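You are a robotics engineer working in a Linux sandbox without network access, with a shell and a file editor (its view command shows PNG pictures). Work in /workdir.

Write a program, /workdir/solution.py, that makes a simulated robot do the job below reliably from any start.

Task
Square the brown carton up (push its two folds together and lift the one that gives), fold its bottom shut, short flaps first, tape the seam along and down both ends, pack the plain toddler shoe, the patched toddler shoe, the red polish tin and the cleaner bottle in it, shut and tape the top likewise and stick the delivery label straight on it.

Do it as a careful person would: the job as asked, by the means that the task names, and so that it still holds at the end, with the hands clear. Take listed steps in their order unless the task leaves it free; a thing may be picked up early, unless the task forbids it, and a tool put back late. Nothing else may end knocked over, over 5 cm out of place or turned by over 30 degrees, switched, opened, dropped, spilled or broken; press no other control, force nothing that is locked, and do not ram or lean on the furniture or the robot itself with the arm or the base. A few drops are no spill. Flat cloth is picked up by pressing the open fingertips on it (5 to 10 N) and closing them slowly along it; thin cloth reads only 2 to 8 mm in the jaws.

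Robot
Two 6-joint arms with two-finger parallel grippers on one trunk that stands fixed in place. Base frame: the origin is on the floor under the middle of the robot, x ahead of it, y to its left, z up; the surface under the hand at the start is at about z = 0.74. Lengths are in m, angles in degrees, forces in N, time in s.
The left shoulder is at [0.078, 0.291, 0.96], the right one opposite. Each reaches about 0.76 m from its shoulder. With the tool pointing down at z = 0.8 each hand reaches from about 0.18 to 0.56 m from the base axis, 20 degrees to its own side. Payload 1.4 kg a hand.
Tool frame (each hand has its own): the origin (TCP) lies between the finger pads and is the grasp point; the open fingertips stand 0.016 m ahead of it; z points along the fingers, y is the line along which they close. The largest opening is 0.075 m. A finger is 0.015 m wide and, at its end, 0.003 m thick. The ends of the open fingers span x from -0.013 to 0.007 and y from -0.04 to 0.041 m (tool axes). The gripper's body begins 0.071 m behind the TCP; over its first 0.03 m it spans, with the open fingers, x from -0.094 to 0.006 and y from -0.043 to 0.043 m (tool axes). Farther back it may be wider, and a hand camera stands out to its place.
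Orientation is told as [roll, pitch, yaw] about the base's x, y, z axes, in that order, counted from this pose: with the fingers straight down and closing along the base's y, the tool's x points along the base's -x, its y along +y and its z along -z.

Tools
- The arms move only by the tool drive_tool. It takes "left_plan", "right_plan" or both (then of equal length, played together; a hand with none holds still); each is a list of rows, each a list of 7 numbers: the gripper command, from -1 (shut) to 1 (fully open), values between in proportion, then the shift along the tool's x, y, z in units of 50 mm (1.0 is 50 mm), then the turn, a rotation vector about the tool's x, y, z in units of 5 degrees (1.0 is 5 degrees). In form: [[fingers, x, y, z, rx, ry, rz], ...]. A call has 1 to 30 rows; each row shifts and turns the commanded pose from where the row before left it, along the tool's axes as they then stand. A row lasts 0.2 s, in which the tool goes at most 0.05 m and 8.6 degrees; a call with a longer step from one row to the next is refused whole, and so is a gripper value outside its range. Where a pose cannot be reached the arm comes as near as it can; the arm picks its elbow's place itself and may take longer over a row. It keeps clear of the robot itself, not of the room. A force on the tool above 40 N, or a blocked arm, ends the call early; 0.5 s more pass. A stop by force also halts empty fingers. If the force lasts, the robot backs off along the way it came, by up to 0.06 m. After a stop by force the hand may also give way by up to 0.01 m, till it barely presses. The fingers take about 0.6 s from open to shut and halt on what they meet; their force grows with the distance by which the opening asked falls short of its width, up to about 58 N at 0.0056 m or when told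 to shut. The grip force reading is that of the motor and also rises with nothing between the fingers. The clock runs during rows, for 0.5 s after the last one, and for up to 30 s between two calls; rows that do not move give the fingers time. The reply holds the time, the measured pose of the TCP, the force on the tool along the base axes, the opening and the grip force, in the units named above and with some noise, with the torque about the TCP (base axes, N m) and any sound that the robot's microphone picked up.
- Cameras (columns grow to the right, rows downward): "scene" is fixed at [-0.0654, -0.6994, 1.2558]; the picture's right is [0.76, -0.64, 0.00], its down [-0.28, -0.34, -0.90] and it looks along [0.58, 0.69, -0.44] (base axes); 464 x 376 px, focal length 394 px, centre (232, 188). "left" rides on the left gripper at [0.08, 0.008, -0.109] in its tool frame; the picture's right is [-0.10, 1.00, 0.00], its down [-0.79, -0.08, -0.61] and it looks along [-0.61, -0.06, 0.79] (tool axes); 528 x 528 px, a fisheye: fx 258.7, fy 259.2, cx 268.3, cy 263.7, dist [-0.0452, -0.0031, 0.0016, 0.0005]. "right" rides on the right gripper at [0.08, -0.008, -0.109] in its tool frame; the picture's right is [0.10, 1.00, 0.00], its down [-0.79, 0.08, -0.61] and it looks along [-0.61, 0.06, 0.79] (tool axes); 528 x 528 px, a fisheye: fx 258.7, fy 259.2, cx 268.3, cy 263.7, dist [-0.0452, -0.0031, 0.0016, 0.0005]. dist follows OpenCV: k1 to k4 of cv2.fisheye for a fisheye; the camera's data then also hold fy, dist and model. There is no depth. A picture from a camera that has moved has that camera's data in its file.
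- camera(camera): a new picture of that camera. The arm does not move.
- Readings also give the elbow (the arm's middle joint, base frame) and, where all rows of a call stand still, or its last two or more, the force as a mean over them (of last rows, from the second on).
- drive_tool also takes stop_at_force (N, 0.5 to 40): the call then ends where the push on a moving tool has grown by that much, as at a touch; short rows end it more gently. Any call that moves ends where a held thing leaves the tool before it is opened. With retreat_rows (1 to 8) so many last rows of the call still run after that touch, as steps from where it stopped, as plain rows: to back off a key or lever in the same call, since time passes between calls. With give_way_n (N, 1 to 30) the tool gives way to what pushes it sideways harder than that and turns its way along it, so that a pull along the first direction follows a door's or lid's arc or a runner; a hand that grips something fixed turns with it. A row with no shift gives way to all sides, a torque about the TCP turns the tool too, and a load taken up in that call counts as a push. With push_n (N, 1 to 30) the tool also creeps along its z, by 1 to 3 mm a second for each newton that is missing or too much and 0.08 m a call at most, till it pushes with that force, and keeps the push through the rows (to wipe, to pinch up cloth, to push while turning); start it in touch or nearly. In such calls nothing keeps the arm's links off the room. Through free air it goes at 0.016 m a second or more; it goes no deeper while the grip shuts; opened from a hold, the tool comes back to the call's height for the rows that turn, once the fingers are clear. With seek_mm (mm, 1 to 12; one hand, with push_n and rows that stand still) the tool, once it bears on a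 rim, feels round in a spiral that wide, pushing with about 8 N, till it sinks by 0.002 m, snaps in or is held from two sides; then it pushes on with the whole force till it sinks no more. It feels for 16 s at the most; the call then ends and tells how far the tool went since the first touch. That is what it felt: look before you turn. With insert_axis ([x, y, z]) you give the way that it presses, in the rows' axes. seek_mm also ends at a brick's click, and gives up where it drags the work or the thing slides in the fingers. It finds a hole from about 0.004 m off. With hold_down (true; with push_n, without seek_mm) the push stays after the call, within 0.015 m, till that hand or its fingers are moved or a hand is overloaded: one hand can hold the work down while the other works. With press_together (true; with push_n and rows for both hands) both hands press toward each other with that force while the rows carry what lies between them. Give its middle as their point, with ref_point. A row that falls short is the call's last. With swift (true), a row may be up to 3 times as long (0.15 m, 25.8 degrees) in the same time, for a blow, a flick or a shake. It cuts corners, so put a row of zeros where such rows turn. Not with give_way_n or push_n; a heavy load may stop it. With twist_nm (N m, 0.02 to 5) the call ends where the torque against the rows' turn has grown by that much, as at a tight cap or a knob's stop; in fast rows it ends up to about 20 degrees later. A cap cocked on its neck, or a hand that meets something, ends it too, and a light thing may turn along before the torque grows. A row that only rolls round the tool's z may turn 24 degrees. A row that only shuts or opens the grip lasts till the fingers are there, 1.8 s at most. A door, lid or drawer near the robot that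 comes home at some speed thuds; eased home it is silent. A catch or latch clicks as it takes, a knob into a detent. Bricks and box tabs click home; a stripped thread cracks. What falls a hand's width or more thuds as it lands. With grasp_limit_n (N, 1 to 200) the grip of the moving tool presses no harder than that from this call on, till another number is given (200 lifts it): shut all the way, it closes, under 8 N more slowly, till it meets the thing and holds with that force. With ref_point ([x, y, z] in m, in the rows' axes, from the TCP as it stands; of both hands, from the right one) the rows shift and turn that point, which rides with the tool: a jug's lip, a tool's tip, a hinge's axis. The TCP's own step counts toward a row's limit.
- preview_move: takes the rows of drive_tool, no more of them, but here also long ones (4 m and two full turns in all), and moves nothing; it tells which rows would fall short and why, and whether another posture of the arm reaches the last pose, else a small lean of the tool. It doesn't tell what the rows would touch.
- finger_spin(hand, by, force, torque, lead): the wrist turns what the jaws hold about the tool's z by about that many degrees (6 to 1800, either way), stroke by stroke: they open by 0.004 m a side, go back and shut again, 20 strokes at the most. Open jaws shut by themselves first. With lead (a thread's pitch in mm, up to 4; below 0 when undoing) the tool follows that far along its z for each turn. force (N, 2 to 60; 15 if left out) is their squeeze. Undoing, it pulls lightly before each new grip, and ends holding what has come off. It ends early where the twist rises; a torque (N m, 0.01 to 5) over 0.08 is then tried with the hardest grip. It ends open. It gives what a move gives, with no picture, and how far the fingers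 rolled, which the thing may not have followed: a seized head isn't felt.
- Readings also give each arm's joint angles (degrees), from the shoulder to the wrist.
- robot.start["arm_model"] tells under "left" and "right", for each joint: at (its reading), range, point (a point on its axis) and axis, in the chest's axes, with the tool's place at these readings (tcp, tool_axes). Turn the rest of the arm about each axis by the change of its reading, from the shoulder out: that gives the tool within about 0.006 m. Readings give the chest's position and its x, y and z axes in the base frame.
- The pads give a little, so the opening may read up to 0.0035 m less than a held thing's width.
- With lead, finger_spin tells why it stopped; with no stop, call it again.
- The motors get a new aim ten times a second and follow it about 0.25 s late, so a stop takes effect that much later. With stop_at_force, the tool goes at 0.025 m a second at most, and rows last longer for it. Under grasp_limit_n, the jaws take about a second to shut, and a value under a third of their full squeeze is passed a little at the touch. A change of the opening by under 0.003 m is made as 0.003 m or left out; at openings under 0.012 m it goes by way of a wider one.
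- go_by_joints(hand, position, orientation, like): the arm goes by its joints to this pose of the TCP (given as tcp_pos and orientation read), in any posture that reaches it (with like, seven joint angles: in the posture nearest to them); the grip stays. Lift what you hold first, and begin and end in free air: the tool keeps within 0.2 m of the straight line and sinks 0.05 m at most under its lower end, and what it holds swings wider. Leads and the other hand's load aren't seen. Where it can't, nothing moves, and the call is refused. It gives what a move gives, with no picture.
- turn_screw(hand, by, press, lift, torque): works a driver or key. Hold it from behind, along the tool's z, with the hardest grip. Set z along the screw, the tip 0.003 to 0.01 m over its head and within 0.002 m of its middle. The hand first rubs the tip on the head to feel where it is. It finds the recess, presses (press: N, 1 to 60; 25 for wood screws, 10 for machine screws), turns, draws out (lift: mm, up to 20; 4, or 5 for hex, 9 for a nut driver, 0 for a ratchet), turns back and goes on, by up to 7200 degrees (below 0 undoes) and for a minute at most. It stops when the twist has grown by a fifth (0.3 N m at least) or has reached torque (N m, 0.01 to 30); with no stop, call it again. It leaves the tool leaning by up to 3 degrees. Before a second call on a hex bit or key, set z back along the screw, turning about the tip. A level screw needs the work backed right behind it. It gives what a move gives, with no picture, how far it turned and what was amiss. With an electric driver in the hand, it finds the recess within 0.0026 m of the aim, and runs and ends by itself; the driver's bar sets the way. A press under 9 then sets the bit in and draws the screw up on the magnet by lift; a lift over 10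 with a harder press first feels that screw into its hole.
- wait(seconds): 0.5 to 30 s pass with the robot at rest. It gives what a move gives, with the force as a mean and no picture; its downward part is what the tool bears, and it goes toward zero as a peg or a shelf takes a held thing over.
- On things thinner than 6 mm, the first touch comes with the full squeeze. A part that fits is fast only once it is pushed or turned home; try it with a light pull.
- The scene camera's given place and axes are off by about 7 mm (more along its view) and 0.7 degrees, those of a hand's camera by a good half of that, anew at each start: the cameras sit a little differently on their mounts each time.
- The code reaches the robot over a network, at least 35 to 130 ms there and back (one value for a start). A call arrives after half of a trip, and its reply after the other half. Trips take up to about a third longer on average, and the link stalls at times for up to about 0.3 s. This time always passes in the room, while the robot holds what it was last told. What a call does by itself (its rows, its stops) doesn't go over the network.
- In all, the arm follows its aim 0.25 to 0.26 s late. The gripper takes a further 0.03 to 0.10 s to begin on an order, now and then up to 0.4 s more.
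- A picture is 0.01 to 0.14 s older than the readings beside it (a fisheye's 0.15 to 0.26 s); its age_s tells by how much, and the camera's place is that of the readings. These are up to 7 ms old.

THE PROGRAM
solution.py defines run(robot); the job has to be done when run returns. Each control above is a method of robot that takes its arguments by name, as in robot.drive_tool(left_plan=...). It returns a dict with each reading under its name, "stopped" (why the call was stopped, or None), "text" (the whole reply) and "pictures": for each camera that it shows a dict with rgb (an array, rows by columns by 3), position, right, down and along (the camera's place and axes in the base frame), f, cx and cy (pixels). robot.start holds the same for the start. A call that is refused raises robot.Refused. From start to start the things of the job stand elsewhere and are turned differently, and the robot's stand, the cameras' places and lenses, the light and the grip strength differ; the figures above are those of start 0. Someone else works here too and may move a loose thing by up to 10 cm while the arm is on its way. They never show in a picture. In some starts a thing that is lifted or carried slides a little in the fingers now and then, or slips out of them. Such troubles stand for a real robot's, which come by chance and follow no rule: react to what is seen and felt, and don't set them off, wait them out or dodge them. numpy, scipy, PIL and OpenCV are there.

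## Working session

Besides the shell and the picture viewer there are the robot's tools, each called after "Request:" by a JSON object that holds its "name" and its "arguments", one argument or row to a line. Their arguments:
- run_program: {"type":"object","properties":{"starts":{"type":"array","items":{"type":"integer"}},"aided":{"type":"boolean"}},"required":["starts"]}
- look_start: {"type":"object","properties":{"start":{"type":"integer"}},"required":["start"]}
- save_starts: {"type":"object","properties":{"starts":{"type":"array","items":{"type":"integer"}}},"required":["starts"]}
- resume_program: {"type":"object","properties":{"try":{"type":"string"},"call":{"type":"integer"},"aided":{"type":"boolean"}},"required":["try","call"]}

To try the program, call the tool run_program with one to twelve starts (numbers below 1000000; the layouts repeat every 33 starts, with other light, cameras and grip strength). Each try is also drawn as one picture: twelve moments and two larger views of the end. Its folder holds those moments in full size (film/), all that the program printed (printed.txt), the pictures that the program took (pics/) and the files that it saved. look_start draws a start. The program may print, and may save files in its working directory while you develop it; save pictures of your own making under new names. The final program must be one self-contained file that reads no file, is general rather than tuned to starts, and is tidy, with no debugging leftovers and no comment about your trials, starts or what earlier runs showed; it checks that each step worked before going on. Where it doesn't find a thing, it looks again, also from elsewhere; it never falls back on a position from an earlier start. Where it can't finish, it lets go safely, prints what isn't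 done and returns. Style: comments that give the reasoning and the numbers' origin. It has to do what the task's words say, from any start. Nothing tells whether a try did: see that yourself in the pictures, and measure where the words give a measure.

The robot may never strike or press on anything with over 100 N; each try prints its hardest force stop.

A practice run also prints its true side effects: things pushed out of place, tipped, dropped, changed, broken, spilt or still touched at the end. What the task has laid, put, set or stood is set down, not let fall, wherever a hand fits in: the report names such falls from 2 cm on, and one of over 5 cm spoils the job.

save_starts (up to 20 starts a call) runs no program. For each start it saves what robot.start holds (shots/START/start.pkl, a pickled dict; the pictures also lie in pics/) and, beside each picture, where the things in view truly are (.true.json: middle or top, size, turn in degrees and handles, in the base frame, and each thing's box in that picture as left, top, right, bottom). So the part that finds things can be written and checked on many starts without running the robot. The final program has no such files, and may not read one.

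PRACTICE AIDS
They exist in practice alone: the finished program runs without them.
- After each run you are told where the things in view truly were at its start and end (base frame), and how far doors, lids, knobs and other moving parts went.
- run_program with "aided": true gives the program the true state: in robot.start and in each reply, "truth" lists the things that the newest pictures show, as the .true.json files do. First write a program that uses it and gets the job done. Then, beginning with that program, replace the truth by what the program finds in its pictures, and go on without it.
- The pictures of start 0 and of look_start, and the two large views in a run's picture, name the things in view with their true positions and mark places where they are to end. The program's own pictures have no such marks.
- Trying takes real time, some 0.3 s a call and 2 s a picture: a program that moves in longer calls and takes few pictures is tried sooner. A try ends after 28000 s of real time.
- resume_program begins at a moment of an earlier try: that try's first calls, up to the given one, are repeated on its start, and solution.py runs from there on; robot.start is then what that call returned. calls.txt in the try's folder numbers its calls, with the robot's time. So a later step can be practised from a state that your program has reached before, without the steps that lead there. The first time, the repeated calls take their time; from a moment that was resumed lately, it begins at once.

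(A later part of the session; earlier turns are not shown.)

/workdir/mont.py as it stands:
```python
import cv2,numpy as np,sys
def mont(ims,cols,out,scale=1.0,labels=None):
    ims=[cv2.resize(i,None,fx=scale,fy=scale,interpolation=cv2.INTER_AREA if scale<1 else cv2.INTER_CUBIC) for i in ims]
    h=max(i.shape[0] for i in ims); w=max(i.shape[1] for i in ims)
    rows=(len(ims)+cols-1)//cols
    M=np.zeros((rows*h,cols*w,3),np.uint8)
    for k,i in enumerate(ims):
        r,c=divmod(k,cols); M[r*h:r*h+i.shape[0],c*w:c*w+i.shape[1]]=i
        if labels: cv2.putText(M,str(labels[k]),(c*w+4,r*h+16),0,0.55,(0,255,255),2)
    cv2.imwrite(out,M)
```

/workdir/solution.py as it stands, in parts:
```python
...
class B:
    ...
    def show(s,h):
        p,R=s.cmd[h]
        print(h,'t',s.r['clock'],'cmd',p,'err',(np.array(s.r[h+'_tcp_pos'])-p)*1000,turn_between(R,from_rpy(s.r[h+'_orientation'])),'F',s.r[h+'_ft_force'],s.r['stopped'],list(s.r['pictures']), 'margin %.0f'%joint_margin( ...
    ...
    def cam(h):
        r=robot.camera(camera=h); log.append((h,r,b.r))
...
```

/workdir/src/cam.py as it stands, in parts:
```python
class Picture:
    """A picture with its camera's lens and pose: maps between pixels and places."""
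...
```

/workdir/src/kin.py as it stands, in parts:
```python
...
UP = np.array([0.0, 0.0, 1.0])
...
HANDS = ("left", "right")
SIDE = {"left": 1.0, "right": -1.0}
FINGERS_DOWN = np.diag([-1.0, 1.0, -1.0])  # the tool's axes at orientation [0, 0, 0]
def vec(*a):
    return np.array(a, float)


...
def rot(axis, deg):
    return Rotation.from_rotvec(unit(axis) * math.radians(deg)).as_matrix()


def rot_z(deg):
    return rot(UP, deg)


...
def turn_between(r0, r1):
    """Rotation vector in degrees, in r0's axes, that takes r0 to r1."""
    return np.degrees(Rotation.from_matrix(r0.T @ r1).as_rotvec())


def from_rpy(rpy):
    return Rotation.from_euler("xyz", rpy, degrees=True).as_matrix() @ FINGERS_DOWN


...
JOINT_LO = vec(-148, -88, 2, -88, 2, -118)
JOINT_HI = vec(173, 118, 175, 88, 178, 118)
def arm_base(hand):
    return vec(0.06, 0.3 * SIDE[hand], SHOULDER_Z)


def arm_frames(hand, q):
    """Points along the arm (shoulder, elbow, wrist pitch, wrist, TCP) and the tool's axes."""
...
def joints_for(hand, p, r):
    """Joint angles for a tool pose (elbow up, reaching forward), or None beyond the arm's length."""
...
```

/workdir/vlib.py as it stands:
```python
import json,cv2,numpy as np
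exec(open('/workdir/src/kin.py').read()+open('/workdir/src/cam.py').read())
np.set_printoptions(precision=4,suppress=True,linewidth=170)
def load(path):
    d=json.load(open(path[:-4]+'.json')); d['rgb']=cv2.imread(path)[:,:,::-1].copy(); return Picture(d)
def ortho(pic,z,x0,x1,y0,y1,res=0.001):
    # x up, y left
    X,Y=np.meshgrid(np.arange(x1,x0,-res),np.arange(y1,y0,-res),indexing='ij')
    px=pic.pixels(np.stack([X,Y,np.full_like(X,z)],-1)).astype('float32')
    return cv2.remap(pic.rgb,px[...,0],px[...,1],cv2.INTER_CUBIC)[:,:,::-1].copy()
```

```bash
cd /workdir; cat > ba1.py <<'E'
from vlib import *
import pickle,sys,time
from scipy.optimize import least_squares
from scipy.sparse import lil_matrix
def hit(P,R,d):
    w=np.einsum('nij,nj->ni',R,d); t=(0.74-P[:,2])/w[:,2]; return P+w*t[:,None]
def resid(P,R,M):
    i,j=M[:,0].astype(int),M[:,1].astype(int)
    a=hit(P[i],R[i],M[:,2:5]); b=hit(P[j],R[j],M[:,5:8])
    # angular error, px
    def ang(x,k,d):
        u=np.einsum('nji,nj->ni',R[k],x-P[k]); u/=np.linalg.norm(u,axis=1)[:,None]
        return (u-d/np.linalg.norm(d,axis=1)[:,None])[:,:2]*259
    w=np.linalg.norm(M[:,2:5],axis=1)**2; v=np.linalg.norm(M[:,5:8],axis=1)**2
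    m=(a*v[:,None]**2+b*w[:,None]**2)/(v**2+w**2)[:,None]
    return np.hstack([ang(m,i,M[:,2:5]),ang(m,j,M[:,5:8])])
if __name__=='__main__':
  for s in [0,8,11]:
    st,log=pickle.load(open(f'runs/006_start{s}/calib.pkl','rb'))
    L=[(h,Picture(r['pictures'][h]),q) for h,r,q in log[:-1]]
    M=pickle.load(open(f'v/M{s}.pkl','rb'))[::3]; n=len(L)
    P0=np.array([l[1].p for l in L]);R0=np.array([l[1].r for l in L])
    def pose(x):
        x=x.reshape(n,6); return P0+x[:,:3]*0.01,Rotation.from_rotvec(np.radians(x[:,3:])).as_matrix()@R0
    def f(x): return np.concatenate([resid(*pose(x),M).ravel(),x*0.1])
    S=lil_matrix((len(M)*4+6*n,6*n))
    for k,m in enumerate(M):
        for c in m[:2].astype(int): S[4*k:4*k+4,6*c:6*c+6]=1
    for k in range(6*n): S[len(M)*4+k,k]=1
    from scipy.optimize._numdiff import approx_derivative,group_columns
    S=S.tocsr(); g=group_columns(S); x=np.zeros(6*n)
    for it in range(10):
        r=f(x); J=approx_derivative(f,x,method='2-point',sparsity=(S,g))
        w=1/(1+(r/(5 if it<3 else 0.7))**2); w[-6*n:]=1
        H=(J.T@J.multiply(w[:,None])).toarray(); x=x-np.linalg.solve(H,J.T@(w*r))
    r=resid(*pose(x),M); print(s,'median px',np.median(np.abs(r)))
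    P,R=pose(x); pickle.dump((P,R),open(f'v/PR{s}.pkl','wb'))
    if s==8:
      for k,(h,p,q) in enumerate(L):
        if h=='scene': print(x[:6]);continue
        Rt=from_rpy(q[h+'_orientation']); pt=np.array(q[h+'_tcp_pos'])
        dR=R[k]@R0[k].T
        print(h[0],np.round(np.delete(q[h+'_joint angles'],2)),'tcp err',np.round((P[k]+dR@(pt-P0[k])-pt)*1000,1),'rot tool',np.round(Rt.T@x[6*k+3:6*k+6],2))
E
python3 ba1.py
```

```text
0 median px 0.08451942191932171
8 median px 0.09236600211329007
[ 1.3127 -0.7656  0.4693  0.293   0.2037  0.9444]
l [44. 18. 78. 84. 90. 44.] tcp err [ 5.4 -0.4 -5.6] rot tool [-0.79 -2.24  0.46]
l [  4.  27.  89.  61. 102. -16.] tcp err [ 0.3  3.3 -1.7] rot tool [-1.65 -0.6   0.03]
l [ 11.  21.  93.  67.  85. -14.] tcp err [ 3.5  2.3 -4.3] rot tool [-1.98 -0.87  0.49]
l [ 33.  47.  44.  77.  74. 100.] tcp err [ 4.8  3.4 -6.7] rot tool [ 1.13 -1.73  0.83]
l [  3.  -7. 114.  65.  92.  81.] tcp err [ 0.2  5.8 -2.6] rot tool [ 0.91 -1.47  0.22]
l [28. 20. 82. 80. 95. 24.] tcp err [ 4.9  2.  -3.9] rot tool [-1.19 -1.84  0.04]
l [  5.  23.  83.  51.  93. 113.] tcp err [-1.8  6.4 -2. ] rot tool [ 1.51 -0.78  0.55]
l [ 7. 27. 93. 63. 75.  1.] tcp err [ 3.5  4.1 -6.1] rot tool [-1.4  -1.55  0.51]
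l [ 48.  15. 105.  51.  96. -47.] tcp err [ 4.  -2.9 -2.1] rot tool [-1.88  0.94  0.02]
l [  22.   25.   92.   40.  120. -108.] tcp err [-2.   0.6  0.2] rot tool [-0.06  2.02  0.02]
l [ 51.  29.  86.  55.  90. -11.] tcp err [ 6.4 -2.5 -3.7] rot tool [-2.34 -0.38  0.61]
l [ 64.  51.  38.  70. 101. -59.] tcp err [ 5.  -4.7 -1.7] rot tool [-1.61  1.61  0.16]
l [ 27.  22.  96.  63.  89. -82.] tcp err [ 2.5 -0.4 -1.9] rot tool [-1.31  1.65  0.29]
l [ 55.  32.  76.  76. 102. -69.] tcp err [ 3.7 -3.9 -2.9] rot tool [-1.41  1.43  0.22]
l [ 60.  35.  75.  75. 106. -48.] tcp err [ 5.3 -4.2 -3.3] rot tool [-1.74  1.08  0.02]
l [  3.  26.  85.  67.  90. -83.] tcp err [-0.7  1.5 -2.5] rot tool [-1.53  1.39  0.36]
l [22. 19. 92. 63. 74. 42.] tcp err [ 4.8  3.8 -6. ] rot tool [-0.68 -2.1   0.68]
l [45. 32. 74. 58. 78. 57.] tcp err [ 5.9 -0.  -6.7] rot tool [-0.56 -2.37  0.84]
l [ 30.  12. 109.  59. 110. -21.] tcp err [ 4.  -1.3 -1.1] rot tool [-1.88 -0.01 -0.01]
l [ 48.   4. 114.  42.  91. -72.] tcp err [ 3.6 -1.8 -0.1] rot tool [-1.39  1.71  0.33]
l [ 37.   9. 106.  50.  88.  82.] tcp err [ 4.3  2.  -3.8] rot tool [ 0.59 -2.15  1.06]
l [ 46.  16.  97.  57.  89. -57.] tcp err [ 3.9 -2.7 -2.4] rot tool [-1.79  1.31  0.19]
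l [ 31.  41.  64.  83. 104. -20.] tcp err [ 4.8 -0.1 -3.9] rot tool [-2.01 -0.78 -0.14]
r [-23.  -4. 109.  75.  90. -23.] tcp err [12.6 -4.2  6. ] rot tool [ 0.97 -3.42  0.17]
r [22. 38. 64. 69. 97. 18.] tcp err [ 6.4 10.4  8.8] rot tool [-1.16 -3.27  0.44]
r [23. 28. 79. 79. 81. 43.] tcp err [10.5  5.6  3.1] rot tool [-2.05 -3.02 -0.18]
r [-4. 23. 99. 42. 60. 73.] tcp err [ 5.5 -4.   9.1] rot tool [-2.36 -0.49 -1.52]
r [-26.   4. 117.  48.  84.  11.] tcp err [10.9 -6.3  8.7] rot tool [-1.29 -3.19  0.1 ]
r [-17. -17. 144.  14.  88. -84.] tcp err [ 1.8  2.5 11.6] rot tool [ 3.25 -1.36  0.52]
r [ -8.  -9. 127.  51.  58.  90.] tcp err [ 4.2 -9.8  8.3] rot tool [-2.56  0.21 -1.43]
r [-15.  -5. 122.  50.  96.  59.] tcp err [ 9.6 -4.6 10.9] rot tool [-3.42 -1.27  0.46]
r [ 55.  52.  48.  78.  87. -31.] tcp err [-4.4 15.4  4.6] rot tool [ 2.06 -2.1   0.09]
r [ 16.  -0. 104.  76.  90.  90.] tcp err [8.5 1.3 8.8] rot tool [-3.56 -0.17 -0.05]
r [-25.   9. 117.  40.  66.  56.] tcp err [ 5.4 -9.2  9.5] rot tool [-2.55 -1.23 -1.01]
r [ 39.  22.  94.  73. 112.   5.] tcp err [ 3.6 16.6  0.5] rot tool [ 0.13 -3.7   1.78]
r [-16.  17.  84.  77.  72. -75.] tcp err [ 8.8 -0.1  8.9] rot tool [ 2.91 -0.86 -0.57]
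r [ 22.  15. 102.  41.  66.  82.] tcp err [ 3.  -0.1  9.5] rot tool [-2.8  -0.53 -1.3 ]
r [  2.  -2. 109.  69.  86. -91.] tcp err [ 5.6  4.9 10.5] rot tool [ 3.33 -0.22 -0.17]
r [  8.  10. 112.  58.  88. -88.] tcp err [ 5.2  6.5 10.1] rot tool [ 3.64 -0.45 -0.08]
r [ 55.   5.  98.  65.  99. -39.] tcp err [-6.5 14.5  7.5] rot tool [ 2.3  -2.38  0.41]
r [ 20.  14. 111.  36.  64.  34.] tcp err [ 4.7  2.5 10.2] rot tool [-1.44 -2.41 -1.37]
r [  6.  -0. 116.  65.  85. -74.] tcp err [8.  5.6 9. ] rot tool [ 3.31 -1.28 -0.3 ]
r [ 50. -19. 129.  50. 110. -54.] tcp err [-6.7 13.9  9.4] rot tool [ 2.69 -1.79  0.99]
r [-15.  18. 105.  50.  57.  37.] tcp err [ 7.4 -6.   7.3] rot tool [-1.66 -1.75 -2.01]
r [28. 18. 88. 69. 97.  4.] tcp err [ 6.4 12.3  7.4] rot tool [-0.31 -3.49  0.68]
r [ -8.  14. 106.  50.  79.  85.] tcp err [ 7.3 -4.8 10.3] rot tool [-2.97  0.01 -0.69]
11 median px 0.10104438190130366
```

```bash
cd /workdir; cat > ba2.py <<'E'
from vlib import *
import pickle,sys,time
from scipy.optimize import least_squares
def chain(hand,q):
    s,y=SIDE[hand],vec(0,1,0)
    P,R=arm_frames(hand,q)
    r1=rot_z(-s*q[0]); ay=r1@y
    r4=r1@rot(y,q[1]+q[2]-90+q[3])
    ax=[-s*UP,ay,ay,ay,s*r4[:,2],-s*R[:,2]]
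    pt=[arm_base(hand),P[0],P[1],P[2],P[3],P[3]]
    return P,R,ax,pt
def gtorque(hand,q):
    P,R,ax,pt=chain(hand,q)
    ms=[(1.2,(P[0]+P[1])/2,1),(1.0,(P[1]+P[2])/2,2),(0.45,(P[2]+P[3])/2,3),(0.35,P[3]+0.02*R[:,2],4),(0.55,P[3]+0.07*R[:,2],5)]
    t=np.zeros(6)
    for m,c,k in ms:
        for j in range(k+1): t[j]+=ax[j]@np.cross(c-pt[j],vec(0,0,-9.81*m))
    return t
for s in [0,8,11]:
    st,log=pickle.load(open(f'runs/006_start{s}/calib.pkl','rb'))
    L=[(h,Picture(r['pictures'][h]),q) for h,r,q in log[:-1]]
    P,R=pickle.load(open(f'v/PR{s}.pkl','rb'))
    D=[];prev={}
    for k,(h,p,q) in enumerate(L):
        if h=='scene': continue
        qq=np.delete(q[h+'_joint angles'],2); Pt,Rt=arm_frames(h,qq)
        D.append((h,qq,Rt.T@(p.p-Pt[-1]),Rt.T@p.r,P[k],R[k],gtorque(h,qq),np.sign(qq-prev.get(h,qq)))); prev[h]=qq
    for name,terms in [('off',''),('off+comp','c'),('+back','cb'),('+dir','cd'),('+scale','cs'),('+all','cbds')]:
        def f(x):
            out=[]
            G=rot_z(x[2]); 
            for h,q,cp,cr,Pk,Rk,tq,dr in D:
                y=x[4:40] if h=='left' else x[40:76]
                dq=y[:6].copy()
                if 'c' in terms: dq+=y[12:18]*tq/vec(1,4,4,1,1,1)
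                if 'b' in terms: dq+=y[18:24]*np.tanh(tq/0.05)
                if 'd' in terms: dq+=y[24:30]*dr
                if 's' in terms: dq+=y[30:36]*(q-vec(0,20,90,60,90,0))/60
                Pt,Rt=arm_frames(h,q+dq)
                pc=Pt[-1]+Rt@(cp+y[6:9]*0.01); rc=Rt@Rotation.from_rotvec(np.radians(y[9:12])).as_matrix()@cr
                o=vec(0.4,0,0.74); pk=o+G@(Pk-o)*(1+x[3]*0.01)+vec(x[0],x[1],0)*0.01
                out+=[*(pc-pk)*1000,*turn_between(rc,G@Rk)*5]
            return np.concatenate([out,x*0.2])
        r=least_squares(f,np.zeros(76),loss='soft_l1',max_nfev=6); e=r.fun[:-76].reshape(-1,6)
        print(s,name,'rms mm',np.sqrt((e[:,:3]**2).mean()).round(2),'deg',(np.sqrt((e[:,3:]**2).mean())/5).round(3),'gauge',r.x[:4].round(2))
        if name in('off+comp','+all'):
            for y in (r.x[4:40],r.x[40:]): print('    ',' | '.join(str(a.round(2)) for a in y.reshape(6,6) if a.any()))
E
time python3 ba2.py
```

```text
0 off rms mm 1.16 deg 0.364 gauge [-0.37 -0.21 -0.12  0.14]
0 off+comp rms mm 1.2 deg 0.35 gauge [-0.41 -0.2  -0.11 -0.  ]
     [ 0.25 -0.07  0.21  0.21 -0.33 -0.42] | [ 0.06 -0.21 -0.34  0.14  0.08  0.47] | [0.   0.14 0.33 0.34 0.14 0.  ] | [-0.  0. -0.  0.  0. -0.] | [-0.  0. -0. -0.  0. -0.] | [ 0. -0.  0. -0. -0. -0.]
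     [ 0.07  0.05  0.35  1.03  1.39 -0.56] | [ 0.26 -0.41  0.05  0.33 -0.08 -0.48] | [-0.    0.05  0.44  0.27  0.19  0.  ]
0 +back rms mm 1.11 deg 0.335 gauge [-0.41 -0.2  -0.1   0.04]
0 +dir rms mm 0.91 deg 0.249 gauge [-0.36 -0.19 -0.1  -0.26]
0 +scale rms mm 1.18 deg 0.307 gauge [-0.43 -0.18 -0.09 -0.09]
0 +all rms mm 0.93 deg 0.235 gauge [-0.38 -0.18 -0.07 -0.26]
     [ 0.18 -0.    0.06  0.41 -0.3  -0.44] | [ 0.04 -0.25 -0.16  0.13  0.25  0.49] | [ 0.    0.1   0.14  0.23  0.01 -0.  ] | [-0.   -0.    0.06  0.21  0.26  0.  ] | [-0.17 -0.11 -0.24 -0.11  0.01 -0.21] | [ 0.1   0.03  0.05 -0.11 -0.03 -0.09]
     [ 0.19  0.01  0.17  1.25  1.31 -0.54] | [ 0.2  -0.39  0.22  0.39 -0.12 -0.46] | [-0.    0.09  0.17  0.18 -0.02  0.  ] | [0.   0.01 0.17 0.09 0.02 0.  ] | [-0.16 -0.08 -0.06 -0.06 -0.21 -0.37] | [-0.13  0.03 -0.   -0.1   0.03 -0.06]
8 off rms mm 0.78 deg 0.252 gauge [0.68 0.44 0.11 0.08]
8 off+comp rms mm 1.41 deg 0.281 gauge [0.83 0.36 0.08 0.34]
     [-0.69  0.05 -0.32 -0.75  1.81 -0.49] | [-0.21  0.14  0.3   0.18 -0.04  0.46] | [ 0.    0.19 -0.33  0.15 -0.01  0.  ] | [-0. -0.  0. -0. -0. -0.] | [ 0. -0.  0.  0. -0. -0.] | [-0. -0. -0. -0.  0. -0.]
     [ 0.59 -0.38 -0.81 -1.82 -0.1   0.31] | [-0.37  0.21 -0.31  0.06 -0.12  0.27] | [ 0.    0.29 -0.81  0.19  0.04  0.  ]
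8 +back rms mm 1.29 deg 0.273 gauge [0.86 0.37 0.11 0.42]
8 +dir rms mm 1.08 deg 0.234 gauge [0.85 0.38 0.09 0.26]
8 +scale rms mm 0.98 deg 0.262 gauge [0.8  0.34 0.03 0.37]
8 +all rms mm 1.3 deg 0.257 gauge [0.89 0.32 0.07 0.29]
     [-0.56  0.07 -0.32 -0.64  1.89 -0.48] | [-0.22  0.12  0.4   0.19 -0.    0.45] | [ 0.    0.2  -0.36  0.01 -0.02  0.  ] | [ 0.    0.07 -0.32  0.16  0.1  -0.  ] | [-0.1  -0.13 -0.16 -0.06  0.04 -0.19] | [-0.17  0.05  0.12 -0.22  0.05  0.02]
     [ 0.43 -0.11 -0.59 -1.6  -0.01  0.27] | [-0.37  0.2  -0.1  -0.01 -0.01  0.24] | [-0.    0.32 -0.62  0.01 -0.05  0.  ] | [-0.   -0.11 -0.59  0.08 -0.15 -0.  ] | [-0.12 -0.14  0.03 -0.08 -0.19 -0.14] | [ 0.38  0.27 -0.08 -0.34  0.11  0.01]
11 off rms mm 2.12 deg 0.513 gauge [0.08 1.51 1.53 0.42]
11 off+comp rms mm 2.66 deg 0.404 gauge [-0.06  1.4   1.7   0.22]
     [-2.39  1.34  0.63  2.4  -0.91  0.83] | [ 0.02  0.11 -1.31  0.4  -0.31 -0.85] | [-0.    0.28  0.79  0.4   0.1  -0.  ] | [ 0. -0.  0. -0.  0.  0.] | [ 0. -0. -0. -0.  0.  0.] | [ 0. -0.  0.  0. -0.  0.]
     [ 1.5  -0.8   0.   -1.37  0.22  0.98] | [-0.35  0.42  0.11  0.24  0.04  0.9 ] | [-0.    0.06  0.07  0.17  0.03  0.  ]
11 +back rms mm 3.94 deg 0.414 gauge [ 0.02  0.71  0.97 -0.05]
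11 +dir rms mm 1.82 deg 0.339 gauge [-0.01  1.64  1.65  0.21]
11 +scale rms mm 2.22 deg 0.386 gauge [-0.1   1.37  1.59  0.24]
11 +all rms mm 2.16 deg 0.456 gauge [-0.03  1.35  1.45  0.17]
     [-1.95  0.88  0.3   2.25 -0.7   0.51] | [ 0.07 -0.04 -1.24  0.19 -0.28 -0.5 ] | [0.   0.16 0.37 0.24 0.01 0.  ] | [-0.    0.88  0.3   0.17  0.11  0.  ] | [-0.08 -0.24 -0.4  -0.09  0.14 -0.43] | [-1.15 -0.81  0.17  0.4  -0.03 -0.06]
     [ 1.4  -0.54  0.05 -1.3   0.32  1.07] | [-0.37  0.42  0.24  0.01  0.09  0.99] | [-0.    0.05  0.11  0.1  -0.03 -0.  ] | [-0.   -0.54  0.05  0.18  0.12  0.  ] | [-0.06 -0.06  0.02 -0.06 -0.05 -0.12] | [ 0.53  0.53 -0.23 -0.42  0.07 -0.06]
real	0m40.107s
user	0m48.131s
sys	0m0.129s
```

```bash
cd /workdir; python3 - <<'E'
s=open('ba2.py').read()
s=s.replace("r=least_squares(f,np.zeros(76),loss='soft_l1',max_nfev=6); e=r.fun[:-76].reshape(-1,6)","""x=np.zeros(76);f0=f(x);J=np.array([(f(x+d*0.01)-f0)/0.01 for d in np.eye(76)]).T
        for it in range(6):
            r0=f(x); w=1/(1+(r0/3)**2) if it>1 else np.ones(len(r0)); x=x-np.linalg.solve(J.T@(J*w[:,None]),J.T@(w*r0))
        r=type('R',(),dict(x=x,fun=f(x))); e=r.fun[:-76].reshape(-1,6)""")
s=s.replace("np.sqrt((e[:,:3]**2).mean())","1.48*np.median(abs(e[:,:3]))").replace("(1.48*np.median(abs(e[:,:3])).round(2)","(1.48*np.median(abs(e[:,:3]))).round(2)").replace("np.sqrt((e[:,3:]**2).mean())","1.48*np.median(abs(e[:,3:]))").replace("('off+comp','+all')","('+dir','+all')")
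open('ba2.py','w').write(s)
E
time python3 ba2.py
```

```text
0 off rms mm 1.036 deg 0.306 gauge [-0.34 -0.2  -0.09  0.17]
0 off+comp rms mm 0.9768 deg 0.246 gauge [-0.35 -0.18 -0.08  0.17]
0 +back rms mm 1.036 deg 0.236 gauge [-0.36 -0.18 -0.07  0.17]
0 +dir rms mm 0.9027999999999999 deg 0.191 gauge [-0.3  -0.21 -0.14 -0.16]
     [ 0.2   0.01 -1.21  0.72 -0.32 -0.32] | [ 0.03 -0.21 -0.04  0.13  0.27  0.69] | [0.   0.15 0.88 1.11 1.74 0.  ] | [-0.18 -0.16 -0.23 -0.1  -0.03 -0.27]
     [ 0.06 -0.13  0.33  1.65  1.37 -1.27] | [ 0.2  -0.25  0.39  0.41 -0.01  0.19] | [ 0.    0.15 -0.17  0.81  0.33  0.  ] | [-0.22 -0.11 -0.05 -0.02 -0.22 -0.41]
0 +scale rms mm 0.9176 deg 0.26 gauge [-0.35 -0.13 -0.01  0.16]
0 +all rms mm 0.8732 deg 0.203 gauge [-0.28 -0.1   0.    0.02]
     [-0.12  0.06 -0.81  1.01 -0.33 -0.5 ] | [ 0.06 -0.25  0.04  0.1   0.27  0.55] | [ 0.   -0.    1.14  0.89 -1.96  0.  ] | [ 0.    0.06 -0.81  0.09  0.34  0.  ] | [-0.21 -0.16 -0.26 -0.08 -0.01 -0.21] | [ 0.32  0.79  0.46  0.06 -0.51 -0.11]
     [ 0.16  0.51 -0.7   2.05  1.35 -1.25] | [ 0.23 -0.27  0.43  0.42 -0.04  0.11] | [ 0.   -0.39  0.89 -0.09 -0.99  0.  ] | [ 0.    0.51 -0.7   0.07  0.26  0.  ] | [-0.19 -0.13 -0.07 -0.02 -0.19 -0.4 ] | [-0.12  1.11  0.2  -0.56  0.05 -0.08]
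8 off rms mm 0.6808000000000001 deg 0.249 gauge [0.71 0.45 0.12 0.12]
8 off+comp rms mm 0.6956 deg 0.236 gauge [0.71 0.47 0.16 0.13]
8 +back rms mm 0.7103999999999999 deg 0.242 gauge [0.71 0.48 0.17 0.13]
8 +dir rms mm 0.6808000000000001 deg 0.195 gauge [ 0.73  0.44  0.09 -0.04]
     [-0.69  0.1   0.56 -1.5   1.76 -0.24] | [-0.23  0.18  0.19 -0.02  0.1   0.76] | [ 0.    0.11 -0.47  0.77  1.1   0.  ] | [-0.09 -0.08 -0.13 -0.05  0.07 -0.14]
     [ 1.    0.4  -2.07 -3.39  0.22  0.05] | [-0.38  0.35 -0.77 -0.02 -0.05  0.97] | [ 0.    0.02  1.35  0.2  -2.43  0.  ] | [-0.08 -0.04 -0.04 -0.03 -0.3  -0.13]
8 +scale rms mm 0.6956 deg 0.245 gauge [0.7  0.47 0.15 0.08]
8 +all rms mm 0.6215999999999999 deg 0.168 gauge [0.71 0.45 0.1  0.  ]
     [-0.73  0.11  0.17 -1.38  1.75 -0.25] | [-0.23  0.18  0.22 -0.03  0.1   0.76] | [ 0.   -0.01 -0.26  0.25 -1.68  0.  ] | [0.   0.11 0.17 0.1  0.25 0.  ] | [-0.09 -0.07 -0.13 -0.04  0.1  -0.12] | [ 0.07  0.13 -0.1  -0.28 -0.48 -0.03]
     [ 0.98  0.61 -1.15 -3.38  0.23  0.07] | [-0.37  0.35 -0.76 -0.03 -0.01  0.96] | [ 0.   -0.47  1.54 -0.21 -2.08  0.  ] | [ 0.    0.61 -1.15  0.16 -0.14  0.  ] | [-0.11 -0.06 -0.04 -0.05 -0.32 -0.15] | [ 0.16  1.03  0.15  0.07 -0.15  0.03]
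11 off rms mm 1.0508 deg 0.304 gauge [-0.02  2.31  2.22  0.69]
11 off+comp rms mm 1.0655999999999999 deg 0.284 gauge [-0.    2.33  2.24  0.73]
11 +back rms mm 1.0211999999999999 deg 0.264 gauge [-0.    2.32  2.24  0.72]
11 +dir rms mm 0.9027999999999999 deg 0.198 gauge [0.07 2.2  2.04 0.48]
     [-3.88  0.67 -0.64  5.05 -0.94  0.54] | [-0.15 -0.    0.06 -0.01 -0.04  0.27] | [0.   0.   0.72 1.17 0.92 0.  ] | [-0.21 -0.19 -0.3  -0.05 -0.05 -0.46]
     [ 2.89  0.06 -1.1  -2.05  0.68  1.85] | [-0.33  0.39 -0.25 -0.07  0.06  1.07] | [ 0.    0.08  0.6   0.76 -1.49  0.  ] | [-0.06 -0.02 -0.02  0.04 -0.26 -0.14]
11 +scale rms mm 1.0508 deg 0.265 gauge [-0.06  2.28  2.2   0.5 ]
11 +all rms mm 0.9324 deg 0.183 gauge [0.01 2.18 2.04 0.38]
     [-3.8   1.36 -0.86  5.04 -0.93  0.67] | [-0.16  0.02  0.05 -0.   -0.06  0.32] | [ 0.   -1.15  1.8   0.23 -1.24  0.  ] | [ 0.    1.36 -0.86  0.09  0.31  0.  ] | [-0.2  -0.14 -0.24 -0.03 -0.02 -0.41] | [-0.01  1.42 -0.76 -0.66  0.02 -0.11]
     [ 2.89  0.81 -0.93 -2.09  0.71  1.73] | [-0.34  0.42 -0.24 -0.09  0.07  1.2 ] | [ 0.   -0.87  1.46  0.05 -0.88  0.  ] | [ 0.    0.81 -0.93  0.12 -0.07  0.  ] | [-0.08 -0.03 -0.01  0.03 -0.28 -0.13] | [ 0.09  1.62 -0.22 -0.42  0.16 -0.01]
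real	0m7.739s
user	0m10.050s
sys	0m0.107s
```

```bash
cd /workdir
cat > src/rig.py <<'E'


class Trouble(Exception):
    """A step did not work out."""


class Pose:
    """A place and axes in the base frame."""

    def __init__(self, p, r=np.eye(3)):
        self.p, self.r = np.array(p, float), np.array(r, float)

    def __matmul__(self, other):
        return Pose(self.at(other.p), self.r @ other.r)

    def at(self, local):
        return np.asarray(local, float) @ self.r.T + self.p

    def local(self, points):
        return (np.asarray(points, float) - self.p) @ self.r

    def inverse(self):
        return Pose(-self.r.T @ self.p, self.r.T)

    def shifted(self, by):
        return Pose(self.p + by, self.r)

    def toward(self, other, share):
        turn = Rotation.from_rotvec(np.radians(turn_between(self.r, other.r)) * share).as_matrix()
        return Pose(self.p + (other.p - self.p) * share, self.r @ turn)


def tool_pose(hand, q):
    points, r = arm_frames(hand, q)
    return Pose(points[-1], r)


class Rig:
    """Moves the hands through true poses; the joints' calibrated offsets are taken out on the way."""

    def __init__(self, robot):
        self.robot = robot
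        self.reply = robot.start
        self.offset = {h: np.zeros(6) for h in HANDS}
        self.aim = {h: self.read_pose(h) for h in HANDS}
        self.grip = {h: 1.0 for h in HANDS}

    def read_pose(self, hand):
        return Pose(self.reply[hand + "_tcp_pos"], from_rpy(self.reply[hand + "_orientation"]))

    def read_joints(self, hand):
        return np.delete(self.reply[hand + "_joint angles"], 2)

    def _true(self, hand, read):
        q = joints_for(hand, read.p, read.r)
        return tool_pose(hand, (self.read_joints(hand) if q is None else q) + self.offset[hand])

    def _read(self, hand, true):
        q = joints_for(hand, true.p, true.r)
        if q is not None:
            q = q - self.offset[hand]
        if q is None or np.any(q < JOINT_LO + 0.3) or np.any(q > JOINT_HI - 0.3):
            raise Trouble(f"the {hand} hand cannot reach {np.round(true.p, 3)} {q}")
        return tool_pose(hand, q)

    def pose(self, hand):
        """Where the hand truly is."""
        return self._true(hand, self.read_pose(hand))

    def goal(self, hand):
        """Where the hand is told to be."""
        return self._true(hand, self.aim[hand])

    def force(self, hand):
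        return np.array(self.reply.get(hand + "_mean force", self.reply[hand + "_ft_force"]), float)

    def opening(self, hand):
        return self.reply[hand + "_opening"]

    def move(self, speed=0.15, spin=35.0, rest=0, **named):
        """Drive one hand or both through lists of poses, in step; other names go to drive_tool.

        Returns why the move was stopped, or None.
        """
        paths = {h: named.pop(h) for h in HANDS if h in named}
        paths = {h: [self.goal(h)] + ([p] if isinstance(p, Pose) else list(p)) for h, p in paths.items()}
        legs = max(len(p) for p in paths.values()) - 1
        for path in paths.values():
            path += [path[-1]] * (legs + 1 - len(path))
        seconds = [max(max(np.linalg.norm(p[i + 1].p - p[i].p) / speed,
                           np.linalg.norm(turn_between(p[i].r, p[i + 1].r)) / spin) for p in paths.values()) + 1e-6
                   for i in range(legs)]
        clock = np.concatenate([[0], np.cumsum(seconds)])
        count = int(clock[-1] / 0.2) + 1
        places = np.interp(np.linspace(0, clock[-1], count + 1)[1:], clock, np.arange(legs + 1))
        aims = {}
        for h, path in paths.items():
            steps = [path[min(int(s), legs - 1)].toward(path[min(int(s), legs - 1) + 1], s - min(int(s), legs - 1))
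                     for s in places]
            aims[h] = [self._read(h, s) for s in steps]
            aims[h] += [aims[h][-1]] * rest
        return self._play(aims, named)

    def _play(self, aims, options):
        total = len(next(iter(aims.values())))
        for first in range(0, total, 30):
            plans = {}
            for h, steps in aims.items():
                plans[h + "_plan"] = []
                for step in steps[first:first + 30]:
                    was = self.aim[h]
                    plans[h + "_plan"].append([self.grip[h], *(was.local(step.p) / 0.05).tolist(),
                                               *(turn_between(was.r, step.r) / 5).tolist()])
                    self.aim[h] = step
            self.reply = self.robot.drive_tool(**plans, **options)
            why = self.reply["stopped"] or ("fell short" if "short" in self.reply["text"] else None)
            if why or "push_n" in options:
                # The controller has taken the place that it got to as its new aim.
                for h in aims:
                    self.aim[h] = self.read_pose(h)
            if why:
                return why
        return None

    def swing(self, **goals):
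        """Free travel, straight in joint space, so that no joint passes its stop on the way."""
        paths = {}
        for h, goal in goals.items():
            now = self.goal(h)
            q0, q1 = joints_for(h, now.p, now.r), joints_for(h, goal.p, goal.r)
            if q1 is None:
                raise Trouble(f"the {h} hand cannot reach {np.round(goal.p, 3)}")
            paths[h] = [tool_pose(h, q0 + (q1 - q0) * s) for s in np.linspace(0, 1, 13)[1:]]
        return self.move(speed=0.21, spin=38.0, **paths)

    def fingers(self, rows=3, **named):
        """Set the openings (in m; 0 shuts) of one hand or both."""
        aims = {}
        for h in HANDS:
            if h in named:
                self.grip[h] = float(np.clip(named.pop(h) / 0.0375 - 1, -1, 1))
                aims[h] = [self.aim[h]] * rows
        return self._play(aims, named)
E
cat > src/dev.py <<'E'


# ---- development only ----
import pickle
np.set_printoptions(precision=4, suppress=True, linewidth=200)
LOG = open("log.txt", "w")
def log(*a):
    print(*a, file=LOG, flush=True)
class Spy:
    def __init__(s, robot):
        s.robot, s.start, s.Refused, s.n, s.truth, s.rig = robot, robot.start, robot.Refused, 0, {}, None
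        s.note(robot.start)
    def note(s, r):
        s.now = {t["name"].replace("brown carton ", ""): t for t in r.get("truth") or []}
        s.truth.update(s.now)
    def angles(s):
        out = ""
        for n, t in sorted(s.now.items()):
            if "now" in t: out += " %s=%.0f" % ("".join(w[:2] if i == 0 else w[0] for i, w in enumerate(n.split())), t["now"])
        c = s.now.get("brown carton")
        if c: out += " C%s y%.0f t%.0f" % (c["centre"], c["yaw"], c["tilt"])
        return out
    def __getattr__(s, name):
        def call(**k):
            r = getattr(s.robot, name)(**k); s.n += 1; s.note(r)
            if name == "camera":
                log("#%d cam %s" % (s.n, k["camera"]), s.angles())
            else:
                t = "#%d t%.0f" % (s.n, r["clock"])
                for h in HANDS:
                    if h + "_plan" in k:
                        t += " %s%s F%s o%.0f" % (h[0].upper(), np.round(r[h + "_tcp_pos"], 3).tolist(), np.round(r[h + "_ft_force"]).astype(int).tolist(), r[h + "_opening"] * 1000)
                        if s.rig: t += " e%s" % np.round((r[h + "_tcp_pos"] - s.rig.aim[h].p) * 1000).astype(int).tolist()
                extra = [l for l in r["text"].split("\n") if not l.startswith(("clock", "left_", "right_", "chest", "left joints", "right joints", "truth"))]
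                log(t, s.angles(), *[e[:200] for e in extra])
            return r
        return call
def save_state(name, **k):
    pickle.dump(k, open(name + ".pkl", "wb"))
E
cat > src/exp.py <<'E'
def pointing(hand_yaw, lean_dir, lean):
    """fingers down at yaw, then the hand's body leans toward lean_dir by lean degrees"""
    return rot(np.cross(UP, lean_dir), lean) @ rot_z(hand_yaw) @ FINGERS_DOWN
def tip(p, R): return Pose(np.array(p) - 0.016 * R[:, 2] + 0.003 * R[:, 0], R)
def start0(robot):
    spy = Spy(robot); rig = Rig(spy); spy.rig = rig
    rig.offset = {"left": vec(0.2, 0.2, 0.2, 1.0, -0.33, -0.35), "right": vec(0.07, 0.1, 0.3, 1.9, 1.38, -1.2)}
    return spy, rig
def run(robot):
    spy, rig = start0(robot)
    yaw = -95.0; e = vec(math.cos(math.radians(yaw)), math.sin(math.radians(yaw)), 0)  # left fold -> right fold
    mid = vec(0.475, -0.133, 0.74); A = mid - 0.12 * e; B = mid + 0.12 * e; C = B + 0.17 * e
    RL = pointing(-5, -e, 25); RR = pointing(-5, e, 25)
    rig.fingers(left=0, right=0)
    rig.swing(left=tip(A - 0.02 * e + 0.12 * UP, RL), right=tip(C + 0.02 * e + 0.12 * UP, RR))
    rig.move(left=tip(A - 0.015 * e + 0.02 * UP, RL), right=tip(C + 0.015 * e + 0.02 * UP, RR))
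    spy.camera(camera="scene"); spy.camera(camera="left"); spy.camera(camera="right")
    for h, P, R in (("left", A - 0.015 * e, RL), ("right", C + 0.015 * e, RR)):
        rig.move(speed=0.02, stop_at_force=5, **{h: tip(P - 0.015 * UP, R)})
        log(h, "tip at", rig.pose(h).at([-0.003, 0, 0.016]))
    spy.camera(camera="scene")
    rig.move(speed=0.03, left=tip(A - 0.003 * e + 0.002 * UP, RL), right=tip(C + 0.004 * e + 0.002 * UP, RR))
    for k, a in enumerate([(0.0, 0.002), (-0.004, 0.003), (-0.006, 0.012), (-0.008, 0.025), (-0.012, 0.04)]):
        rig.move(speed=0.03, right=tip(C + a[0] * e + a[1] * UP, RR))
        spy.camera(camera="scene")
    spy.camera(camera="right")
E
cat > build.sh <<'E'
#!/bin/bash
cd /workdir; cat src/kin.py src/cam.py src/rig.py src/dev.py "$@" > solution.py; python3 -m py_compile solution.py
E
chmod +x build.sh; ./build.sh src/exp.py
cat > show.py <<'E'
import sys,glob,os
from mont import *
# show.py run [pattern|indices...] 
run=sorted(glob.glob('runs/*'+sys.argv[1]+'*'))[-1] if sys.argv[1]!='-' else max(glob.glob('runs/*'),key=os.path.getmtime)
fs=[f for f in sorted(glob.glob(run+'/pics/*.png')) if not os.path.basename(f).startswith('000')]
a=sys.argv[2:]
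cols=int(a[0]) if a else 4; sc=float(a[1]) if len(a)>1 else 0.8
if len(a)>2:
    if a[2] in('scene','left','right'): fs=[f for f in fs if a[2] in f]; a=a[1:]
    if len(a)>2: fs=eval('fs['+a[2]+']') if ':' in a[2] else [fs[int(i)] for i in a[2].split(',')]
print(run,len(fs))
mont([cv2.imread(f) for f in fs],cols,'v/m1.png',sc,[os.path.basename(f)[:-4] for f in fs])
E
```

```text
(no output)
```

Request:
{"name": "run_program", "arguments": {
  "starts": [0],
  "aided": true
}}

```text
start 0: the program ran to its end; ended at 15 s after 21 calls; force stops 0; side effects: parcel is still touched; picture: runs/007_start0/film.png
truly, at the start (base frame, m): plain toddler shoe middle [0.385, 0.166, 0.761], turned -88.0 degrees; brown carton inside top [0.426, -0.129, 0.828], turned -95.0 degrees; patched toddler shoe middle [0.385, 0.074, 0.761], turned -91.0 degrees; red polish tin middle [0.431, 0.267, 0.752], turned 167.0 degrees; cleaner bottle middle [0.687, 0.007, 0.784], turned 69.0 degrees; delivery label middle [0.565, 0.185, 0.815], turned -90.0 degrees; brown carton left bottom flap middle [0.384, -0.089, 0.749], turned to 0.0 degrees (shut 90.0, open 0.0); brown carton front bottom flap middle [0.377, -0.124, 0.742], turned to 0.0 degrees (shut 90.0, open 0.0); brown carton left wall middle [0.479, -0.098, 0.749], turned to 2.0 degrees (shut 90.0, open 0.0); brown carton back bottom flap middle [0.361, -0.293, 0.752], turned to 0.0 degrees (shut 90.0, open 0.0); brown carton right bottom flap middle [0.362, -0.328, 0.745], turned to -0.0 degrees (shut 90.0, open 0.0); label feeder middle [0.591, 0.185, 0.777], turned -90.0 degrees; brown carton back wall middle [0.459, -0.302, 0.752], turned to 178.0 degrees (shut 90.0, open 0.0); brown carton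 left top flap middle [0.573, -0.107, 0.749], turned to 0.0 degrees (shut 90.0, open 0.0); brown carton right wall middle [0.456, -0.337, 0.745], turned to 2.0 degrees (shut 90.0, open 0.0); brown carton front top flap middle [0.574, -0.142, 0.742], turned to 0.0 degrees (shut 90.0, open 0.0)
truly, at the end (base frame, m): brown carton middle [0.475, -0.124, 0.745], turned -95.0 degrees; plain toddler shoe middle [0.385, 0.166, 0.761], turned -88.0 degrees; brown carton inside top [0.426, -0.122, 0.831], turned -95.0 degrees; patched toddler shoe middle [0.385, 0.074, 0.761], turned -91.0 degrees; red polish tin middle [0.431, 0.267, 0.752], turned 167.0 degrees; cleaner bottle middle [0.687, 0.007, 0.784], turned 69.0 degrees; delivery label middle [0.565, 0.185, 0.815], turned -90.0 degrees; brown carton left wall middle [0.478, -0.089, 0.752], turned to 2.0 degrees (shut 90.0, open 0.0); brown carton right wall middle [0.458, -0.329, 0.743], turned to 2.0 degrees (shut 90.0, open 0.0); brown carton back wall middle [0.461, -0.294, 0.75], turned to 178.0 degrees (shut 90.0, open 0.0); brown carton left top flap middle [0.573, -0.097, 0.752], turned to 0.0 degrees (shut 90.0, open 0.0); red tape gun middle [0.469, -0.544, 0.769], turned 8.0 degrees; brown carton left bottom flap middle [0.384, -0.081, 0.752], turned to 0.0 degrees (shut 90.0, open 0.0); brown carton right bottom flap middle [0.363, -0.32, 0.743], turned to 0.0 degrees (shut 90.0, open 0.0); brown carton back top flap middle [0.559, -0.302, 0.75], turned to 0.0 degrees (shut 90.0, open 0.0); brown carton front bottom flap middle [0.377, -0.116, 0.745], turned to 0.0 degrees (shut 90.0, open 0.0)
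truly, parts that move: brown carton left bottom flap turns from 90 (shut) to 0 (open) degrees: 0 at the start, 0 to 0 on the way, 0 at the end; brown carton front bottom flap turns from 90 (shut) to 0 (open) degrees: 0 at the start, 0 to 0 on the way, 0 at the end; brown carton left wall turns from 90 (shut) to 0 (open) degrees: 2 at the start, 2 to 2 on the way, 2 at the end; brown carton back bottom flap turns from 90 (shut) to 0 (open) degrees: 0 at the start, 0 to 0 on the way, 0 at the end; brown carton right bottom flap turns from 90 (shut) to 0 (open) degrees: -0 at the start, -0 to -0 on the way, 0 at the end; brown carton back wall turns from 90 (shut) to 0 (open) degrees: 178 at the start, 178 to 178 on the way, 178 at the end; brown carton left top flap turns from 90 (shut) to 0 (open) degrees: 0 at the start, 0 to 0 on the way, 0 at the end; brown carton right wall turns from 90 (shut) to 0 (open) degrees: 2 at the start, 2 to 2 on the way, 2 at the end
```

```bash
cd /workdir; cat $(ls -dt runs/* | head -1)/log.txt; python3 show.py - 4 0.9
```

```text
#1 t2 L[0.295, 0.16, 1.003] F[-1, 0, 0] o0 e[0, 0, 0] R[0.26, -0.085, 1.004] F[-1, 0, -1] o0 e[0, 0, 0]  babf=0 baw=178 frbf=0 frtf=0 lebf=0 letf=0 lew=2 ribf=-0 riw=2
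#2 t5 L[0.492, 0.015, 0.88] F[-8, 2, -1] o0 e[1, 1, 3] R[0.453, -0.448, 0.875] F[-6, 3, -1] o0 e[-1, 1, 0]  babf=0 batf=0 baw=178 lebf=0 letf=0 lew=2 ribf=-0 ritf=-0 riw=2
#3 t6 L[0.49, 0.007, 0.779] F[0, 1, 1] o0 e[-1, -1, 3] R[0.456, -0.444, 0.777] F[-3, 2, 2] o0 e[1, 0, 2]  babf=0 batf=0 baw=178 lebf=0 letf=0 lew=2 ribf=-0 ritf=-0 riw=2
#4 cam scene  babf=0 batf=0 baw=178 frtf=0 lebf=0 letf=0 lew=2 ribf=-0 riw=2
#5 cam left  babf=0 batf=0 baw=178 lebf=0 letf=0 lew=2 ribf=-0 riw=2 C[0.475, -0.133, 0.742] y-95 t0
#6 cam right  babf=0 batf=0 baw=178 lebf=0 letf=0 lew=2 ribf=-0 riw=2 C[0.475, -0.133, 0.742] y-95 t0
#7 t7 L[0.49, 0.009, 0.776] F[-6, 3, -2] o0 e[-1, 1, 34]  babf=0 batf=0 baw=178 lebf=0 letf=0 lew=2 ribf=-0 riw=2 C[0.475, -0.133, 0.742] y-95 t0 stopped in row 2 (left hand): the force on the tool changed by as much as was asked; the commanded pose now lies on the row's line, as far along as the tool got
left tip at [0.4858 0.0023 0.7588]
#8 t8 R[0.455, -0.444, 0.772] F[0, -1, -1] o0 e[0, 0, 31]  babf=0 batf=0 baw=178 lebf=0 letf=0 lew=2 ribf=-0 riw=2 C[0.475, -0.133, 0.742] y-95 t0 stopped in row 4 (right hand): the force on the tool changed by as much as was asked; the commanded pose now lies on the row's line, as far along as the tool got
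right tip at [ 0.4486 -0.4372  0.7564]
#9 cam scene  babf=0 batf=0 baw=178 lebf=0 letf=0 lew=2 ribf=-0 riw=2 C[0.475, -0.133, 0.742] y-95 t0
#10 t10 L[0.49, -0.004, 0.761] F[2, -1, 0] o0 e[0, 0, 2] R[0.455, -0.431, 0.761] F[3, -2, 5] o0 e[-1, 2, 4]  babf=0 batf=0 baw=178 lebf=0 letf=0 lew=2 ribf=-0 riw=2 C[0.475, -0.129, 0.744] y-95 t1
#11 t11 R[0.455, -0.429, 0.758] F[4, -4, 1] o0 e[-1, 0, 1]  babf=0 batf=0 baw=178 lebf=0 letf=0 lew=2 ribf=0 riw=2 C[0.475, -0.128, 0.746] y-95 t2
#12 cam scene  babf=0 batf=0 baw=178 lebf=0 letf=0 lew=2 ribf=0 riw=2 C[0.475, -0.128, 0.746] y-95 t2
#13 t11 R[0.455, -0.425, 0.759] F[4, -4, 0] o0 e[-2, -1, 0]  batf=0 baw=178 frbf=0 lebf=0 letf=0 lew=2 ribf=0 riw=2 C[0.475, -0.125, 0.746] y-95 t2
#14 cam scene  batf=0 baw=178 frbf=0 lebf=0 letf=0 lew=2 ribf=0 riw=2 C[0.475, -0.125, 0.746] y-95 t2
#15 t12 R[0.457, -0.424, 0.765] F[-2, 2, -1] o0 e[0, -1, -2]  batf=0 baw=178 frbf=0 lebf=0 letf=0 lew=2 ribf=0 riw=2 C[0.475, -0.124, 0.745] y-95 t2
#16 cam scene  batf=0 baw=178 frbf=0 lebf=0 letf=0 lew=2 ribf=0 riw=2 C[0.475, -0.124, 0.745] y-95 t2
#17 t14 R[0.457, -0.422, 0.778] F[3, -2, -2] o0 e[0, -2, -2]  batf=0 baw=178 frbf=0 lebf=0 letf=0 lew=2 ribf=0 riw=2 C[0.475, -0.124, 0.745] y-95 t2
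#18 cam scene  batf=0 baw=178 frbf=0 lebf=0 letf=0 lew=2 ribf=0 riw=2 C[0.475, -0.124, 0.745] y-95 t2
#19 t15 R[0.458, -0.418, 0.792] F[2, -1, -4] o0 e[0, -1, -4]  batf=0 baw=178 frbf=0 lebf=0 letf=0 lew=2 ribf=0 riw=2 C[0.475, -0.124, 0.745] y-95 t1
#20 cam scene  batf=0 baw=178 frbf=0 lebf=0 letf=0 lew=2 ribf=0 riw=2 C[0.475, -0.124, 0.745] y-95 t1
#21 cam right  batf=0 baw=178 frbf=0 lebf=0 letf=0 lew=2 ribf=0 riw=2 C[0.475, -0.124, 0.745] y-95 t1
runs/007_start0 10
```

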